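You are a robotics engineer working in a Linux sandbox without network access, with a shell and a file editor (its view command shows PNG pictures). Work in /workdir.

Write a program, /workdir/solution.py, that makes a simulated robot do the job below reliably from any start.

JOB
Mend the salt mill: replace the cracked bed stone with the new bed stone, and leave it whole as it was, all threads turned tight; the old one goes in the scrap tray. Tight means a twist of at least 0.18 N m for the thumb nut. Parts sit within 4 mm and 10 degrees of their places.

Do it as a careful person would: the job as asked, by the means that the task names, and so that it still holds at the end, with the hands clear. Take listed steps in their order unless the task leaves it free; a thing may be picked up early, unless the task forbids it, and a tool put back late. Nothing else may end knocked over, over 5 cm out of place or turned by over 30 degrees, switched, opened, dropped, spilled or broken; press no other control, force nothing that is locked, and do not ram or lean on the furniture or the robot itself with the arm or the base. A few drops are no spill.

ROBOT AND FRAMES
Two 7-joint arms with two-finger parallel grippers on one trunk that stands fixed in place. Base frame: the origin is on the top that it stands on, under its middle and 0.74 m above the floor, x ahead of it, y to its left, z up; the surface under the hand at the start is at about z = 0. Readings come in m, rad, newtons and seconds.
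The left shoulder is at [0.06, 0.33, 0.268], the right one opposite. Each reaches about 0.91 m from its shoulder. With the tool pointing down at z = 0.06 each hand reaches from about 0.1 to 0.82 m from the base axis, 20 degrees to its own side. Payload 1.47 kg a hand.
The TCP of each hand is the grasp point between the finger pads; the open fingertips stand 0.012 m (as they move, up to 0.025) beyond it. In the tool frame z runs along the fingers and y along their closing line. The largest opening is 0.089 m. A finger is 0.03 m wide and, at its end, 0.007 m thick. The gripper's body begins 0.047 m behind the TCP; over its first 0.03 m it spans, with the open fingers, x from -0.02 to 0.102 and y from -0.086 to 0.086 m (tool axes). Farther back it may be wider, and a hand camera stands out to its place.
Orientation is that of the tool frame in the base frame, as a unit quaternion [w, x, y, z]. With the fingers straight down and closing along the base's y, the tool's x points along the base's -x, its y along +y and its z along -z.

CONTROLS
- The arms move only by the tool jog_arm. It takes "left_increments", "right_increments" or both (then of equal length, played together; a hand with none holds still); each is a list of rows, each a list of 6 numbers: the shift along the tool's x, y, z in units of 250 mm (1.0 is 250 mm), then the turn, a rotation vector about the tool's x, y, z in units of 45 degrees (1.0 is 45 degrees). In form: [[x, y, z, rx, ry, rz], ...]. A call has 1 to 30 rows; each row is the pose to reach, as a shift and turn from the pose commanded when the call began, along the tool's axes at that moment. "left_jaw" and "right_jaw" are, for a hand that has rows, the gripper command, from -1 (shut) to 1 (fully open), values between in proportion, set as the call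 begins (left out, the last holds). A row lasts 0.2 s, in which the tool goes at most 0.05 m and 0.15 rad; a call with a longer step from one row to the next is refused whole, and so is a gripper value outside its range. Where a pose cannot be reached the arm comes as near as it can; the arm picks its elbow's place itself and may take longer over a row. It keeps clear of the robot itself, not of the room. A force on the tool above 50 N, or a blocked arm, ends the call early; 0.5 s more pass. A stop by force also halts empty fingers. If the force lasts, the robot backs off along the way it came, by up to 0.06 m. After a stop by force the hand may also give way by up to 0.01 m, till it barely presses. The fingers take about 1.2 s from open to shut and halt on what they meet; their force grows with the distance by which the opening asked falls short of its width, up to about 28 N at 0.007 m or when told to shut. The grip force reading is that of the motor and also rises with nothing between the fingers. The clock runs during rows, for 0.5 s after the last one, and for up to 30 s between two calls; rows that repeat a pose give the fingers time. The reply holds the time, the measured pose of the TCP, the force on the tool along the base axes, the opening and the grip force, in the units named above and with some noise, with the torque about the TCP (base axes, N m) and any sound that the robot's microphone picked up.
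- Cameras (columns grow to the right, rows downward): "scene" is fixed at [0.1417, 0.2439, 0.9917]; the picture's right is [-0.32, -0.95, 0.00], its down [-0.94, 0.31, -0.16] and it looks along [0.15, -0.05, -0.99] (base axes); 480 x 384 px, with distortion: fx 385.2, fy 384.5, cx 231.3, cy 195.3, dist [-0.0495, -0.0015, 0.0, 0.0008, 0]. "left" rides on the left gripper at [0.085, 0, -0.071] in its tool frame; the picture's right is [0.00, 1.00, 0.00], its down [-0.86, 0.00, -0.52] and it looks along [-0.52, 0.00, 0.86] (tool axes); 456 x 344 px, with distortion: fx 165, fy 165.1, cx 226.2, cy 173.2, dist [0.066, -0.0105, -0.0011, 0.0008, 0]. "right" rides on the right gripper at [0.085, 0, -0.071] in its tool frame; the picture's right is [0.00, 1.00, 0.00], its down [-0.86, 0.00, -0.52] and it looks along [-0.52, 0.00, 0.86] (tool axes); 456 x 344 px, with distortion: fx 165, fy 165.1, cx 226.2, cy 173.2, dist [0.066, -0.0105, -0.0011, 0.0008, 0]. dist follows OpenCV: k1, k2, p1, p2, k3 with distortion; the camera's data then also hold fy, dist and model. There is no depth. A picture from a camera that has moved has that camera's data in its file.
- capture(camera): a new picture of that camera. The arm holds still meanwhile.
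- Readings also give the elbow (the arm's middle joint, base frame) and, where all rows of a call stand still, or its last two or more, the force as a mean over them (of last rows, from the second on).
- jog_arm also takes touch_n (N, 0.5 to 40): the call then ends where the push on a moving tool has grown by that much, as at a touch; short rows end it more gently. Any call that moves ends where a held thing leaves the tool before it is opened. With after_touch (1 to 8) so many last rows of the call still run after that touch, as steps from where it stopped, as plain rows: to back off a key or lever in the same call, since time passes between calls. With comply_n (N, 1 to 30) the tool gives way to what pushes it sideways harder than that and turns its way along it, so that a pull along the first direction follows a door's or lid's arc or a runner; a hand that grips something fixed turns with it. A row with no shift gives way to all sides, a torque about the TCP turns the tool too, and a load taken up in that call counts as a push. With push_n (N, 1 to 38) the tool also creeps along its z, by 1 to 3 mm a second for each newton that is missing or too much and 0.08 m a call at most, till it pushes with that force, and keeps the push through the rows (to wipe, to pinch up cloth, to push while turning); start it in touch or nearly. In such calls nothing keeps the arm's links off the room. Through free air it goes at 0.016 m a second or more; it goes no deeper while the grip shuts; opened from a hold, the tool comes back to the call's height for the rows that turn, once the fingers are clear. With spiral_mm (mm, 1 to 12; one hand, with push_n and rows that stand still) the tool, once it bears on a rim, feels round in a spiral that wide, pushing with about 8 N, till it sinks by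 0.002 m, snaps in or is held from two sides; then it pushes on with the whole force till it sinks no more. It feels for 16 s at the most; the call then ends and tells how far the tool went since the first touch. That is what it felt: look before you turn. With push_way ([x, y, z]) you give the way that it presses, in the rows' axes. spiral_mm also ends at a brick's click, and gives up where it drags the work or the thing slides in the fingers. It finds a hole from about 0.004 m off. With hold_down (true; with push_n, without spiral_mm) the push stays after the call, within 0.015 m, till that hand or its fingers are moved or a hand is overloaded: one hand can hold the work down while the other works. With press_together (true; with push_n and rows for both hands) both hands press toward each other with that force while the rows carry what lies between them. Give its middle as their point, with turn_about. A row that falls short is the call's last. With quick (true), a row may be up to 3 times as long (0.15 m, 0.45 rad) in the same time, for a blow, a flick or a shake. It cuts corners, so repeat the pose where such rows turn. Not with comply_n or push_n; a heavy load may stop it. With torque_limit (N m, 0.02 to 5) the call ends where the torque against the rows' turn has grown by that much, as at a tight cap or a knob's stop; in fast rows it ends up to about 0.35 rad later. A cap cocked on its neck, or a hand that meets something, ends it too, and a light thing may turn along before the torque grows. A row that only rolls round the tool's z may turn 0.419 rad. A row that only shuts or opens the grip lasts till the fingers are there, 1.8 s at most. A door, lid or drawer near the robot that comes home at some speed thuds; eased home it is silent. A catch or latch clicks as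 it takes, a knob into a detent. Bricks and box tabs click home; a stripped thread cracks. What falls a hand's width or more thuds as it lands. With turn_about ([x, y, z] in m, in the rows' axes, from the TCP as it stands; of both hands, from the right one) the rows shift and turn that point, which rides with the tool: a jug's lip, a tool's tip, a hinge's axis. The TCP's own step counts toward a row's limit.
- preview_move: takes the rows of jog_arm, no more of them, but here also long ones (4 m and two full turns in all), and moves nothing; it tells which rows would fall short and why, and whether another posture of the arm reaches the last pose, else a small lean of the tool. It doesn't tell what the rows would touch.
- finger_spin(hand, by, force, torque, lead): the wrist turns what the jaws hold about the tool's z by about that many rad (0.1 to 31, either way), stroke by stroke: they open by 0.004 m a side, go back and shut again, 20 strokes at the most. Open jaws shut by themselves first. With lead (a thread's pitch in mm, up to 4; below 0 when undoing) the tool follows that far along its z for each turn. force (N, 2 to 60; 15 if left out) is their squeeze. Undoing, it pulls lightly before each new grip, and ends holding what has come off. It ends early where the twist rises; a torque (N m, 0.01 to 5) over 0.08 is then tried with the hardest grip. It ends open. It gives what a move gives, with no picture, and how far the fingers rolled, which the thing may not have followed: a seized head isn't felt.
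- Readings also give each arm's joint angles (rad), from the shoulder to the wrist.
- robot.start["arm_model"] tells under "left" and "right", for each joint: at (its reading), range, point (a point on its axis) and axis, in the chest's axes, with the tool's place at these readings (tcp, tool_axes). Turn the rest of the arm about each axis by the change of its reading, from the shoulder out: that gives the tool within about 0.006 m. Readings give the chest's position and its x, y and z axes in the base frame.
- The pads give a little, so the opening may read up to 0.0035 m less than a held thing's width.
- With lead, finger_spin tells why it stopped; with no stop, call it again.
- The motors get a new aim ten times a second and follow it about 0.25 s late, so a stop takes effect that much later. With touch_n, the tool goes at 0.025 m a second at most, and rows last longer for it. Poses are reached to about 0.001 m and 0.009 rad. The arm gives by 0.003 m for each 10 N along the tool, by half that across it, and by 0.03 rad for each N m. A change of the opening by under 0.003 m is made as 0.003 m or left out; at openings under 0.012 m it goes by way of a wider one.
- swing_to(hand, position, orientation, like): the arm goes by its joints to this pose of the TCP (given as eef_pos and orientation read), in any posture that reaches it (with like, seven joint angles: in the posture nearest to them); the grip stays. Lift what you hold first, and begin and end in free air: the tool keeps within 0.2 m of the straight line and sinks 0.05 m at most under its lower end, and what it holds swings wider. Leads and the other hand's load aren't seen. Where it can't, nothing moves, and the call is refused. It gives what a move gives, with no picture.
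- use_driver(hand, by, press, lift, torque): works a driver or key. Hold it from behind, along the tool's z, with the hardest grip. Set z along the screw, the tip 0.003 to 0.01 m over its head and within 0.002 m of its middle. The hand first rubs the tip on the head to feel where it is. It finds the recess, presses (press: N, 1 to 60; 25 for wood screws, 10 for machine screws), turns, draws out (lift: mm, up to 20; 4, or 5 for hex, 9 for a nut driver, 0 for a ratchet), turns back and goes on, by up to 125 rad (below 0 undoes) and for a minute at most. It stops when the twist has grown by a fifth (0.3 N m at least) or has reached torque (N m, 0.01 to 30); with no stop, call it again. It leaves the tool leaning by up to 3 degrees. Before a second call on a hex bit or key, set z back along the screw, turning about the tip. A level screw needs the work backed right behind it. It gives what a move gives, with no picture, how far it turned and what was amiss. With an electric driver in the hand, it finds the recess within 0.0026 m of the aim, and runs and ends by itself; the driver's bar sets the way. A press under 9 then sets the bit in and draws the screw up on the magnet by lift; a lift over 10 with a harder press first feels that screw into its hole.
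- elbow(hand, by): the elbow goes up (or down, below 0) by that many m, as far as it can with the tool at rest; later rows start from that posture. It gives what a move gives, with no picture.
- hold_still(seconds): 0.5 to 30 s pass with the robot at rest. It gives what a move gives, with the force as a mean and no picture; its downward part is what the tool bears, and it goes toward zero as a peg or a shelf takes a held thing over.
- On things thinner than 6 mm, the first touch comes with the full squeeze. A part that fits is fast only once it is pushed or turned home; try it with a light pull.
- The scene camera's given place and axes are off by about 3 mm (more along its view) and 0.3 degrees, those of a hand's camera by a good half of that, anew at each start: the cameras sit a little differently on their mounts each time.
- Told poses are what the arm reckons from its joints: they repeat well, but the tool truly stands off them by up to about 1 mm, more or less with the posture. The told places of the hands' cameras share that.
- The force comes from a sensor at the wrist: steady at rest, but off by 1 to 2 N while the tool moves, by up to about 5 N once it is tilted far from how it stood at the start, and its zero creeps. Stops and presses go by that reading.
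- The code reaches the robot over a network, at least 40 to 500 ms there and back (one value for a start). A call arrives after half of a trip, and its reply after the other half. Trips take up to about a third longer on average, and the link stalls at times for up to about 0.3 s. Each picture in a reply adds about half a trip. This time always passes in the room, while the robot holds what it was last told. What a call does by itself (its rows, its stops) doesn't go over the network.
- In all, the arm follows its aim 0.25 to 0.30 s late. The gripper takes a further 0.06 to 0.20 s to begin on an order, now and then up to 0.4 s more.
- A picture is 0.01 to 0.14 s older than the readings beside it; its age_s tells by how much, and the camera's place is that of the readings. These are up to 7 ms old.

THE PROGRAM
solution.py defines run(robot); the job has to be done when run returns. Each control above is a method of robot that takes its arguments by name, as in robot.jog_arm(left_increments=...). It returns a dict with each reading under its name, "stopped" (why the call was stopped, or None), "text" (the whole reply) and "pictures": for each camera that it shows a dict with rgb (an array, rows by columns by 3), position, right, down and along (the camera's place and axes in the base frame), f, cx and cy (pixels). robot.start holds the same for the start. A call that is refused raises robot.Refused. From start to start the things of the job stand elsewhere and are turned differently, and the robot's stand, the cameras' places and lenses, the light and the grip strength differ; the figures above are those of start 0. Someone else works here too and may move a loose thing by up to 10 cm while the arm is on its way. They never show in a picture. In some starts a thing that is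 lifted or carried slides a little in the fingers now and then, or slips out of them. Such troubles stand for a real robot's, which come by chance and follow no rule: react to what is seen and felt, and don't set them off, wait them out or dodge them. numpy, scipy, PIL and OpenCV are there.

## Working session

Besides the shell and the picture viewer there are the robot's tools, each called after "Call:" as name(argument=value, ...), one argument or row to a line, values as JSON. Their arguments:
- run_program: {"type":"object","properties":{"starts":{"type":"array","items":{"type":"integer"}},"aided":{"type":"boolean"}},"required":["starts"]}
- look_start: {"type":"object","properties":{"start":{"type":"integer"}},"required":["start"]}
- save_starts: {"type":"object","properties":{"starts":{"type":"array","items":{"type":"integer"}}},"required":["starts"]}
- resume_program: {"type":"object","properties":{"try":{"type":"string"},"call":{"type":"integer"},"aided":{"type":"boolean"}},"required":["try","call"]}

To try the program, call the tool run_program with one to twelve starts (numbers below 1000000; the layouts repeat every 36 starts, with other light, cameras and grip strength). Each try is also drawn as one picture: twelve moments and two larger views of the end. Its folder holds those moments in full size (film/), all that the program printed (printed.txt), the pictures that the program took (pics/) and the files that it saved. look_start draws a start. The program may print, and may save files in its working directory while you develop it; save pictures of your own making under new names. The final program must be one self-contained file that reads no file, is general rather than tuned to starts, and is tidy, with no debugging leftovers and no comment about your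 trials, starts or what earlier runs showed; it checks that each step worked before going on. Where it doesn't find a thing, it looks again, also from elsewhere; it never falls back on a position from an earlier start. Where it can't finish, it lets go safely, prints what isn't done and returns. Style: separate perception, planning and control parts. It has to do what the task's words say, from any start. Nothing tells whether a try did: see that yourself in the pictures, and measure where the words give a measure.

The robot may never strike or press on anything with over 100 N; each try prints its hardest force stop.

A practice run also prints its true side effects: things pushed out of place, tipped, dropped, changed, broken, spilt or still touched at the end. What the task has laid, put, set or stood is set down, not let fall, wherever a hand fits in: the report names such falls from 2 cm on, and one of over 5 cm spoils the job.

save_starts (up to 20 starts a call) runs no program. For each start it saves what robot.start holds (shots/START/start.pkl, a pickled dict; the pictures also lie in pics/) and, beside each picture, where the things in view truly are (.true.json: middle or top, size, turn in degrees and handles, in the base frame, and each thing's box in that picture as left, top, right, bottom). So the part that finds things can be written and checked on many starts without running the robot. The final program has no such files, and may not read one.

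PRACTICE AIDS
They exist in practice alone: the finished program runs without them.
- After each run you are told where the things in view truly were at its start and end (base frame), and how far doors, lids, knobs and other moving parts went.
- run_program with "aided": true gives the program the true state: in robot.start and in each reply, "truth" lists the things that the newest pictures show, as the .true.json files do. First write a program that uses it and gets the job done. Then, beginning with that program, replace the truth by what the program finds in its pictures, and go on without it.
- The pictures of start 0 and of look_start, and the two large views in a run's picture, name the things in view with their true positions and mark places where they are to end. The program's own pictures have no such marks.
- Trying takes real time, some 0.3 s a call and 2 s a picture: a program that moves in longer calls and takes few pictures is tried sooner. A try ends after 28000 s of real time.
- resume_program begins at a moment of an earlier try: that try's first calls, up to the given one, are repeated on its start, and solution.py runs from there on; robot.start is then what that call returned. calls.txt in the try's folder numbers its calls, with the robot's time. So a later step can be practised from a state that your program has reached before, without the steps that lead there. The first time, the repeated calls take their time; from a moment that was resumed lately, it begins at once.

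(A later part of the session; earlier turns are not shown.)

```bash
cd /workdir; d=$(ls -d runs/* | tail -1); tail -1 $d/calls.txt; cut -c1-290 $d/printed.txt | sed 's/the force on the tool changed.*/touch/; s/.size.: .0.028, 0.028, 0.016.,//'
```

```text
320 726.5 s capture
       {'name': 'mill crank', 'centre': [0.341, 0.314, 0.104], 'size': [0.093, 0.024, 0.036], 'yaw': -90.0, 'tilt': 6, 'foot_top_z': [0.081, 0.127]}
 t 639.6 p [0.2211, 0.2, 0.0279] rv [ 0.     -0.0029  0.7804] F [-0.85, 0.23, 0.51] T [0.02, -0.14, 0.01] g 0.0273 | []
swing [-0.07 -0.65  0.    2.69  0.    1.1   2.63] 2.0253179515807003e-06
swung t 642.9 p [0.3403, 0.3508, 0.1997] q [-0.002, 0.217, 0.976, 0.001] F [-0.7, -0.1, 0.1] T [0.01, -0.1, -0.01] gap 0.0273 27.5 j [-0.101, -0.648, 0.028, 2.69, 0.014, 1.1, 2.62] stop None
 t 644.4 p [0.3409, 0.3502, 0.1503] rv [-0.0045 -0.0015  1.1332] F [-0.9, 0.2, 0.2] T [-0.01, -0.14, 0.0] g 0.0273 | []
       {'name': 'thumb nut', 'centre': [0.341, 0.35, 0.131],  'yaw': -68.0, 'tilt': 0, 'foot_top_z': [0.123, 0.139]}
down t 646.3 p [0.3413, 0.3505, 0.1428] rv [-0.0045 -0.0015  1.1332] F [-1.5, -0.1, 0.7] T [-0.01, -0.09, 0.01] g 0.0273 | ["stopped in row 4 (left hand): touch
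spiral t 650.4 p [0.3404, 0.3497, 0.1337] rv [-0.0075 -0.0015  1.1352] F [-2.6, -0.61, 3.59] T [-0.04, -0.09, 0.02] g 0.0273 | ['the left tool went since the first touch: [-0.0011, -0.0006, -0.0091]', 'stopped in row 3 (left hand): it sank and bears again, or is held from two sides; the co
       {'name': 'thumb nut', 'centre': [0.34, 0.35, 0.114],  'yaw': -68.0, 'tilt': 0, 'foot_top_z': [0.106, 0.122]}
push t 652.0 p [0.3404, 0.3497, 0.1337] rv [-0.0075  0.0015  1.1352] F [-1.9, 0.29, 2.68] T [-0.06, -0.09, 0.04] g 0.0273 | []
roll 5.40 t 655.9 p [0.3402, 0.3506, 0.1326] rv [-5.1000e-03 -1.7000e-03  2.0185e+00] F [-1.5, 2.5, 3.8] T [0.07, -0.04, 0.03] g 0.0273 | []
          [0.897, -0.895, -0.972, 2.768, -0.791, 1.129, -2.135] [1.222, -6.283]
       {'name': 'thumb nut', 'centre': [0.34, 0.35, 0.113],  'yaw': -18.0, 'tilt': 0, 'foot_top_z': [0.105, 0.121]}
roll -5.40 t 661.2 p [0.3405, 0.3494, 0.1318] rv [-0.006   0.003   1.1395] F [-0.7, 0.2, 0.4] T [-0.02, -0.09, 0.0] g 0.0357 | []
          [-0.131, -0.532, 0.061, 2.826, 0.049, 0.848, 2.599] [6.283, -1.222]
gripped t 663.3 p [0.3406, 0.3494, 0.1319] rv [-0.006   0.003   1.1376] F [-0.71, 0.04, 0.69] T [-0.02, -0.07, 0.01] g 0.0275 | []
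roll 5.40 t 668.3 p [0.3403, 0.3506, 0.1311] rv [-0.0067 -0.      2.0142] F [-0.8, 3.2, 0.9] T [0.04, -0.14, 0.03] g 0.0275 | []
          [0.895, -0.89, -0.977, 2.772, -0.794, 1.122, -2.142] [1.222, -6.283]
       {'name': 'thumb nut', 'centre': [0.34, 0.35, 0.112],  'yaw': 34.0, 'tilt': 0, 'foot_top_z': [0.104, 0.12]}
roll -5.40 t 673.2 p [0.3405, 0.3501, 0.1315] rv [-0.0105 -0.0045  1.1415] F [-0.6, 0.0, 1.1] T [0.02, -0.09, 0.0] g 0.0344 | []
          [-0.14, -0.536, 0.068, 2.831, 0.056, 0.84, 2.594] [6.283, -1.222]
gripped t 675.2 p [0.3403, 0.3498, 0.131] rv [-0.0119 -0.003   1.1332] F [-0.63, 0.04, 0.66] T [0.03, -0.08, -0.03] g 0.0279 | []
roll 5.40 t 680.5 p [0.3405, 0.3507, 0.1297] rv [-5.1000e-03 -1.7000e-03  2.0103e+00] F [-0.4, 3.3, 0.5] T [-0.02, -0.13, 0.03] g 0.0279 | []
          [0.888, -0.878, -0.974, 2.773, -0.789, 1.11, -2.15] [1.222, -6.283]
       {'name': 'thumb nut', 'centre': [0.34, 0.35, 0.111],  'yaw': 84.0, 'tilt': 0, 'foot_top_z': [0.103, 0.119]}
roll -5.40 t 685.4 p [0.3405, 0.3494, 0.1301] rv [-0.009  -0.003   1.1332] F [-0.9, 0.3, 0.8] T [-0.02, -0.14, 0.0] g 0.0349 | []
          [-0.134, -0.532, 0.065, 2.833, 0.054, 0.834, 2.592] [6.283, -1.222]
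gripped t 686.7 p [0.3406, 0.3497, 0.13] rv [-0.009  -0.003   1.1332] F [-0.62, 0.97, 0.77] T [-0.06, -0.1, 0.0] g 0.0275 | []
roll 5.40 t 691.4 p [0.3405, 0.3507, 0.129] rv [-5.1000e-03 -1.7000e-03  2.0166e+00] F [0.2, 2.5, 0.8] T [0.23, -0.01, -0.01] g 0.0273 | []
          [0.892, -0.881, -0.979, 2.775, -0.794, 1.11, -2.143] [1.222, -6.283]
       {'name': 'thumb nut', 'centre': [0.34, 0.35, 0.11],  'yaw': 134.0, 'tilt': 0, 'foot_top_z': [0.102, 0.118]}
roll -5.40 t 696.3 p [0.34, 0.3497, 0.1288] rv [-0.0105 -0.0045  1.1395] F [-1.3, 0.8, 0.7] T [-0.11, -0.2, 0.0] g 0.0353 | []
          [-0.134, -0.532, 0.065, 2.836, 0.054, 0.829, 2.595] [6.283, -1.222]
gripped t 698.1 p [0.3402, 0.3497, 0.129] rv [-0.0105 -0.0045  1.1352] F [-0.9, 0.65, 0.55] T [-0.07, -0.15, -0.01] g 0.0275 | []
roll 5.40 t 702.8 p [0.3402, 0.3506, 0.1277] rv [1.7000e-03 1.7000e-03 2.0084e+00] F [-3.9, 3.7, 1.9] T [-0.16, -0.06, 0.03] g 0.0273 | []
          [0.897, -0.871, -0.981, 2.772, -0.789, 1.108, -2.15] [1.222, -6.283]
       {'name': 'thumb nut', 'centre': [0.34, 0.35, 0.109],  'yaw': -173.0, 'tilt': 0, 'foot_top_z': [0.101, 0.117]}
roll -5.40 t 708.4 p [0.3403, 0.3498, 0.1284] rv [-0.0149 -0.      1.1352] F [-0.8, 0.7, 0.2] T [-0.07, -0.1, 0.0] g 0.0353 | []
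          [-0.143, -0.529, 0.07, 2.836, 0.063, 0.829, 2.581] [6.283, -1.222]
gripped t 710.4 p [0.3402, 0.3498, 0.128] rv [-0.0119 -0.003   1.1352] F [-1.04, 0.39, 0.39] T [0.0, -0.13, 0.01] g 0.0279 | []
roll 5.40 t 713.9 p [0.3403, 0.3505, 0.1268] rv [-0.0034 -0.      2.0142] F [-2.6, 4.4, 1.2] T [0.02, -0.22, 0.04] g 0.0279 | []
          [0.888, -0.871, -0.981, 2.779, -0.791, 1.1, -2.149] [1.222, -6.283]
       {'name': 'thumb nut', 'centre': [0.34, 0.35, 0.109],  'yaw': -122.0, 'tilt': 0, 'foot_top_z': [0.101, 0.117]}
roll -5.40 t 718.8 p [0.3403, 0.3498, 0.1271] rv [-0.009  -0.      1.1371] F [-0.9, 0.2, 0.7] T [-0.01, -0.13, -0.01] g 0.0349 | []
          [-0.124, -0.524, 0.052, 2.836, 0.047, 0.826, 2.595] [6.283, -1.222]
gripped t 720.9 p [0.3404, 0.3499, 0.1272] rv [-0.0105 -0.0015  1.1332] F [-0.8, 0.44, 0.92] T [-0.01, -0.13, 0.0] g 0.0275 | []
roll 5.40 t 726.3 p [0.3403, 0.3505, 0.126] rv [-5.1000e-03 -1.7000e-03  2.0205e+00] F [-0.8, 0.6, 1.0] T [-0.03, -0.11, -0.01] g 0.0275 | ['stopped in row 14 (left hand): the torque grew by the amount asked; the commanded pose is now the measured one']
          [0.88, -0.86, -0.976, 2.782, -0.785, 1.087, -2.147] [1.222, -6.283]
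       {'name': 'thumb nut', 'centre': [0.34, 0.35, 0.108],  'yaw': -72.0, 'tilt': 0, 'foot_top_z': [0.1, 0.116]}
```

```bash
cd /workdir; ls; ls dev runs; cat dev/lib0.py; cat dev/cam.py; cat dev/mont.py
```

```text
dev
pics
runs
shots
solution.py
start0
dev:
cam.py
e1.py
e2.py
lib0.py
m0.png
m1.png
m2.png
mont.py
t.py
tab.py
v.png

runs:
003_start33
004_start33
005_start33
006_start33
007_start33
008_start33
009_start33
010_start33
011_start33
012_start33
013_start33
014_start33
015_start33
016_start33
017_start33
import numpy as np, cv2, os, sys, pickle, json, time
from scipy.spatial.transform import Rotation as Rot, Slerp

def quat_R(q): return Rot.from_quat([q[1],q[2],q[3],q[0]]).as_matrix()
def R_quat(R):
    x,y,z,w=Rot.from_matrix(R).as_quat(); return [float(w),float(x),float(y),float(z)]
def down(yaw,pitch=0.0):
    """tool down; yaw=0: camera at -x side of the TCP, looking toward +x"""
    R0=np.array([[-1,0,0],[0,1,0],[0,0,-1.]])
    return Rot.from_euler('z',yaw).as_matrix()@Rot.from_euler('y',-pitch).as_matrix()@R0
class Arm:
    def __init__(s,robot,hand):
        s.r=robot; s.h=hand; s.last=robot.start
    @property
    def p(s): return np.array(s.last[s.h+'_eef_pos'])
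    @property
    def R(s): return quat_R(s.last[s.h+'_orientation'])
    def rows(s,p,R,step=0.04,astep=0.13,nmin=1):
        R0=s.R; d=R0.T@(np.array(p)-s.p); rv=Rot.from_matrix(R0.T@R).as_rotvec()
        n=max(nmin,int(np.ceil(np.linalg.norm(d)/step)),int(np.ceil(np.linalg.norm(rv)/astep)))
        return [list(map(float,np.r_[d*k/n/0.25,rv*k/n/(np.pi/4)])) for k in range(1,n+1)]
    def jog(s,rows,jaw=None,**kw):
        a={s.h+'_increments':rows}
        if jaw is not None: a[s.h+'_jaw']=float(jaw)
        s.last=s.r.jog_arm(**a,**kw); return s.last
    def move(s,p,R=None,jaw=None,step=0.04,astep=0.13,hold=0,**kw):
        if R is None: R=s.R
        for _ in range(4):
            rows=s.rows(p,R,step,astep)
            done=len(rows)+hold<=30
            r=s.jog((rows+[rows[-1]]*hold) if done else rows[:25],jaw,**kw)
            if 'out of reach' in r['text']: raise RuntimeError(r['text'])
            if done or r['stopped']: return r
        raise RuntimeError('no headway')
    def show(s,tag=''):
        l=s.last;h=s.h
        print(tag,'t',l['time'],'p',l[h+'_eef_pos'],'q',l[h+'_orientation'],'F',l[h+'_force'],'T',l[h+'_wrist_torque'],'gap',l[h+'_finger_gap'],l[h+'_grip_force'],'j',l[h+'_joint angles'],'stop',l['stopped'])
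    def grip(s,w,n=1):
        return s.jog([[0]*6]*n,jaw=np.clip(2*w/0.0888-1,-1,1))
    def cap(s,cam=None):
        r=s.r.capture(camera=cam or s.h); return r['pictures'][cam or s.h]
def truth(r,name):
    for t in r['truth']:
        if t['name']==name: return t
def tip(g):
    y=0.035465-(0.0888-g)/2
    return 0.012+np.sqrt(0.055**2-y*y)-0.042039
def brief(r):
    print('   |',' / '.join(l for l in r['text'].split('\n') if not l.startswith(('right_','chest','left_elbow'))))
def tr(r):
    for t in r['truth']:
        if t['name'] not in('leaflet','scrap','salt crock','herb crock','scrap tray'): print('      ',t)
def cam_pose(c,yaw,pitch):
    R=down(yaw,pitch); return np.array(c)-R@np.array([0.085,0,-0.071]),R
def side(robot,Rt,tgt,z,dist=0.15,yaws=(45,),pitch=59):
    for y in yaws:
        y=np.radians(y); d=np.array([np.cos(y),np.sin(y),0])
        c=np.array([tgt[0],tgt[1],z])-dist*d
        p,R=cam_pose(c,y,np.radians(pitch))
        Rt.move(p+[0,0,0.1]-0.03*d,R); Rt.move(p,R,hold=1); Rt.show('side'); Rt.cap(); Rt.move(p+[0,0,0.1]-0.03*d,R)
def rod(a,t):
    K=np.array([[0,-a[2],a[1]],[a[2],0,-a[0]],[-a[1],a[0],0]])
    return np.eye(3)+np.sin(t)*K+(1-np.cos(t))*K@K
class Kin:
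    def __init__(s,m,chest=(0,0,0.268)):
        s.at=np.array(m['at']); s.rng=np.array(m['range']); s.pt=np.array(m['point'])+chest
        s.ax=np.array(m['axis']); s.ax/=np.linalg.norm(s.ax,axis=1)[:,None]
        s.tcp=np.array(m['tcp'])+chest; s.Rt=np.array(m['tool_axes']).T
    def fk(s,q):
        R=np.eye(3);t=np.zeros(3);P=[];A=[]
        for i in range(7):
            P.append(R@s.pt[i]+t);A.append(R@s.ax[i])
            Ri=rod(s.ax[i],q[i]-s.at[i]); t=R@(s.pt[i]-Ri@s.pt[i])+t; R=R@Ri
        return R@s.tcp+t,R@s.Rt,np.array(P),np.array(A)
    def ik(s,p,R,q0,fix=(2,)):
        q=np.array(q0,float); free=[i for i in range(7) if i not in fix]
        for _ in range(200):
            t,Q,P,A=s.fk(q); e=np.r_[p-t,0.3*Rot.from_matrix(R@Q.T).as_rotvec()]
            if np.linalg.norm(e)<1e-5: break
            J=np.r_[np.cross(A,t-P).T,0.3*A.T][:,free]
            d=J.T@np.linalg.solve(J@J.T+1e-4*np.eye(6),e); d*=min(1,0.3/np.abs(d).max())
            q[free]+=d; q[6]=(q[6]+np.pi)%(2*np.pi)-np.pi; q=np.clip(q,s.rng[:,0],s.rng[:,1])
        return q,np.linalg.norm(e)
MODEL=pickle.load(open('/workdir/shots/0/start.pkl','rb'))['arm_model']
KIN={h:Kin(MODEL[h]) for h in('left','right')}
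def natural(h,p,R):
    k=KIN[h]; b=k.pt[0]; a=np.arctan2(p[1]-b[1],p[0]-b[0])*k.ax[0][2]
    return k.ik(np.array(p,float),R,[a,0,0,2.2,0,1.0,0])
def swing(A,p,R):
    q,e=natural(A.h,p,R); print('swing',np.round(q,2),e)
    A.last=A.r.swing_to(hand=A.h,position=list(map(float,p)),orientation=R_quat(R),like=list(map(float,q))); A.show('swung')
def trn(robot,*names):
    r=robot.capture(camera='left')
    for t in r['truth']:
        if any(n in t['name'] for n in names): print('      ',t)
def brief(r):
    print('   |',' / '.join(l.replace('left_','') for l in r['text'].split('\n') if not l.startswith(('right_','chest','left_elbow','left joints','left_joint'))))
def tilt_pose(xy,zc,yaw,th,d=0.005,gap=0.056):
    R=down(yaw,-th); u=down(yaw)[:,0]
    return np.array([xy[0],xy[1],zc])-d*u-R@np.array([-0.015,0,tip(gap)]),R
def st(L,tag=''):
    r=L.last;h=L.h
    rv=Rot.from_matrix(L.R@down(-np.pi/2).T).as_rotvec()
    print(tag,'t',r['time'],'p',r[h+'_eef_pos'],'rv',np.round(rv,4),'F',r.get(h+'_mean force',r[h+'_force']),'T',r[h+'_wrist_torque'],'g',r[h+'_finger_gap'],'|',[l for l in r['text'].split('\n') if not l.startswith(('right_','chest','left_','left joints','time'))])
import numpy as np, cv2, json
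from PIL import Image
def load(f):
    d=json.load(open(f.replace('.png','.json'))); d['rgb']=np.array(Image.open(f).convert('RGB'))
    for k in('position','right','down','along','dist'): d[k]=np.array(d[k],float)
    return d
def proj(c,P):
    d=np.asarray(P,float)-c['position']; z=d@c['along']; x=d@c['right']/z; y=d@c['down']/z
    k1,k2,p1,p2,k3=c['dist']; r2=x*x+y*y; g=1+r2*(k1+r2*(k2+r2*k3))
    return np.stack([c['f']*(x*g+2*p1*x*y+p2*(r2+2*x*x))+c['cx'],c['fy']*(y*g+p1*(r2+2*y*y)+2*p2*x*y)+c['cy']],-1)
def rect(c,xy,z,half,res,grid=0.01):
    n=int(round(half/res)); a=np.arange(-n,n+1)*res
    X,Y=np.meshgrid(a,-a); P=np.stack([X+xy[0],Y+xy[1],np.full_like(X,z)],-1)
    uv=proj(c,P).astype(np.float32); im=cv2.remap(c['rgb'],uv[...,0],uv[...,1],cv2.INTER_CUBIC)
    if grid:
        o=im.copy(); m=int(half/grid)
        for k in range(-m,m+1):
            i=n+int(round(k*grid/res)); col=(0,255,0) if k else (255,0,255)
            cv2.line(o,(i,0),(i,2*n),col,1); cv2.line(o,(0,i),(2*n,i),col,1)
        im=cv2.addWeighted(im,0.65,o,0.35,0)
    return im
def vrect(c,xy,zc,half,res,grid=0.01,u=None):
    n=int(round(half/res)); a=np.arange(-n,n+1)*res
    if u is None:
        v=np.array(xy)-c['position'][:2]; v/=np.linalg.norm(v); u=np.array([v[1],-v[0]])
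    X,Z=np.meshgrid(a,-a); P=np.stack([xy[0]+X*u[0],xy[1]+X*u[1],Z+zc],-1)
    uv=proj(c,P).astype(np.float32); im=cv2.remap(c['rgb'],uv[...,0],uv[...,1],cv2.INTER_CUBIC)
    o=im.copy(); m=int(half/grid)
    for k in range(-m,m+1):
        i=n+int(round(k*grid/res)); col=(0,255,0) if k else (255,0,255)
        cv2.line(o,(i,0),(i,2*n),col,1); cv2.line(o,(0,i),(2*n,i),col,1)
    return cv2.addWeighted(im,0.65,o,0.35,0)
def sheet(ims,out,cols=3):
    h=max(i.shape[0] for i in ims); w=max(i.shape[1] for i in ims)
    M=np.zeros((h*((len(ims)+cols-1)//cols),w*cols,3),np.uint8)
    for k,i in enumerate(ims): M[(k//cols)*h:(k//cols)*h+i.shape[0],(k%cols)*w:(k%cols)*w+i.shape[1]]=i
    Image.fromarray(M).save(out)
import sys,glob
from PIL import Image, ImageDraw
def mont(files,out,cols=3,scale=1.0,crop=None):
    ims=[Image.open(f).convert('RGB') for f in files]
    if crop: ims=[i.crop(crop) for i in ims]
    ims=[i.resize((int(i.width*scale),int(i.height*scale)),Image.LANCZOS) for i in ims]
    w=max(i.width for i in ims);h=max(i.height for i in ims)
    M=Image.new('RGB',(w*cols,h*((len(ims)+cols-1)//cols)))
    for k,i in enumerate(ims):
        ImageDraw.Draw(i).text((3,3),'/'.join(files[k].split('/')[-3:]).replace('pics/',''),fill=(255,255,0))
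        M.paste(i,((k%cols)*w,(k//cols)*h))
    M.save(out)
if __name__=='__main__':
    out,cols,scale,crop=sys.argv[1],int(sys.argv[2]),float(sys.argv[3]),sys.argv[4]
    mont(sys.argv[5:],out,cols,scale,None if crop=='-' else tuple(map(int,crop.split(','))))
```

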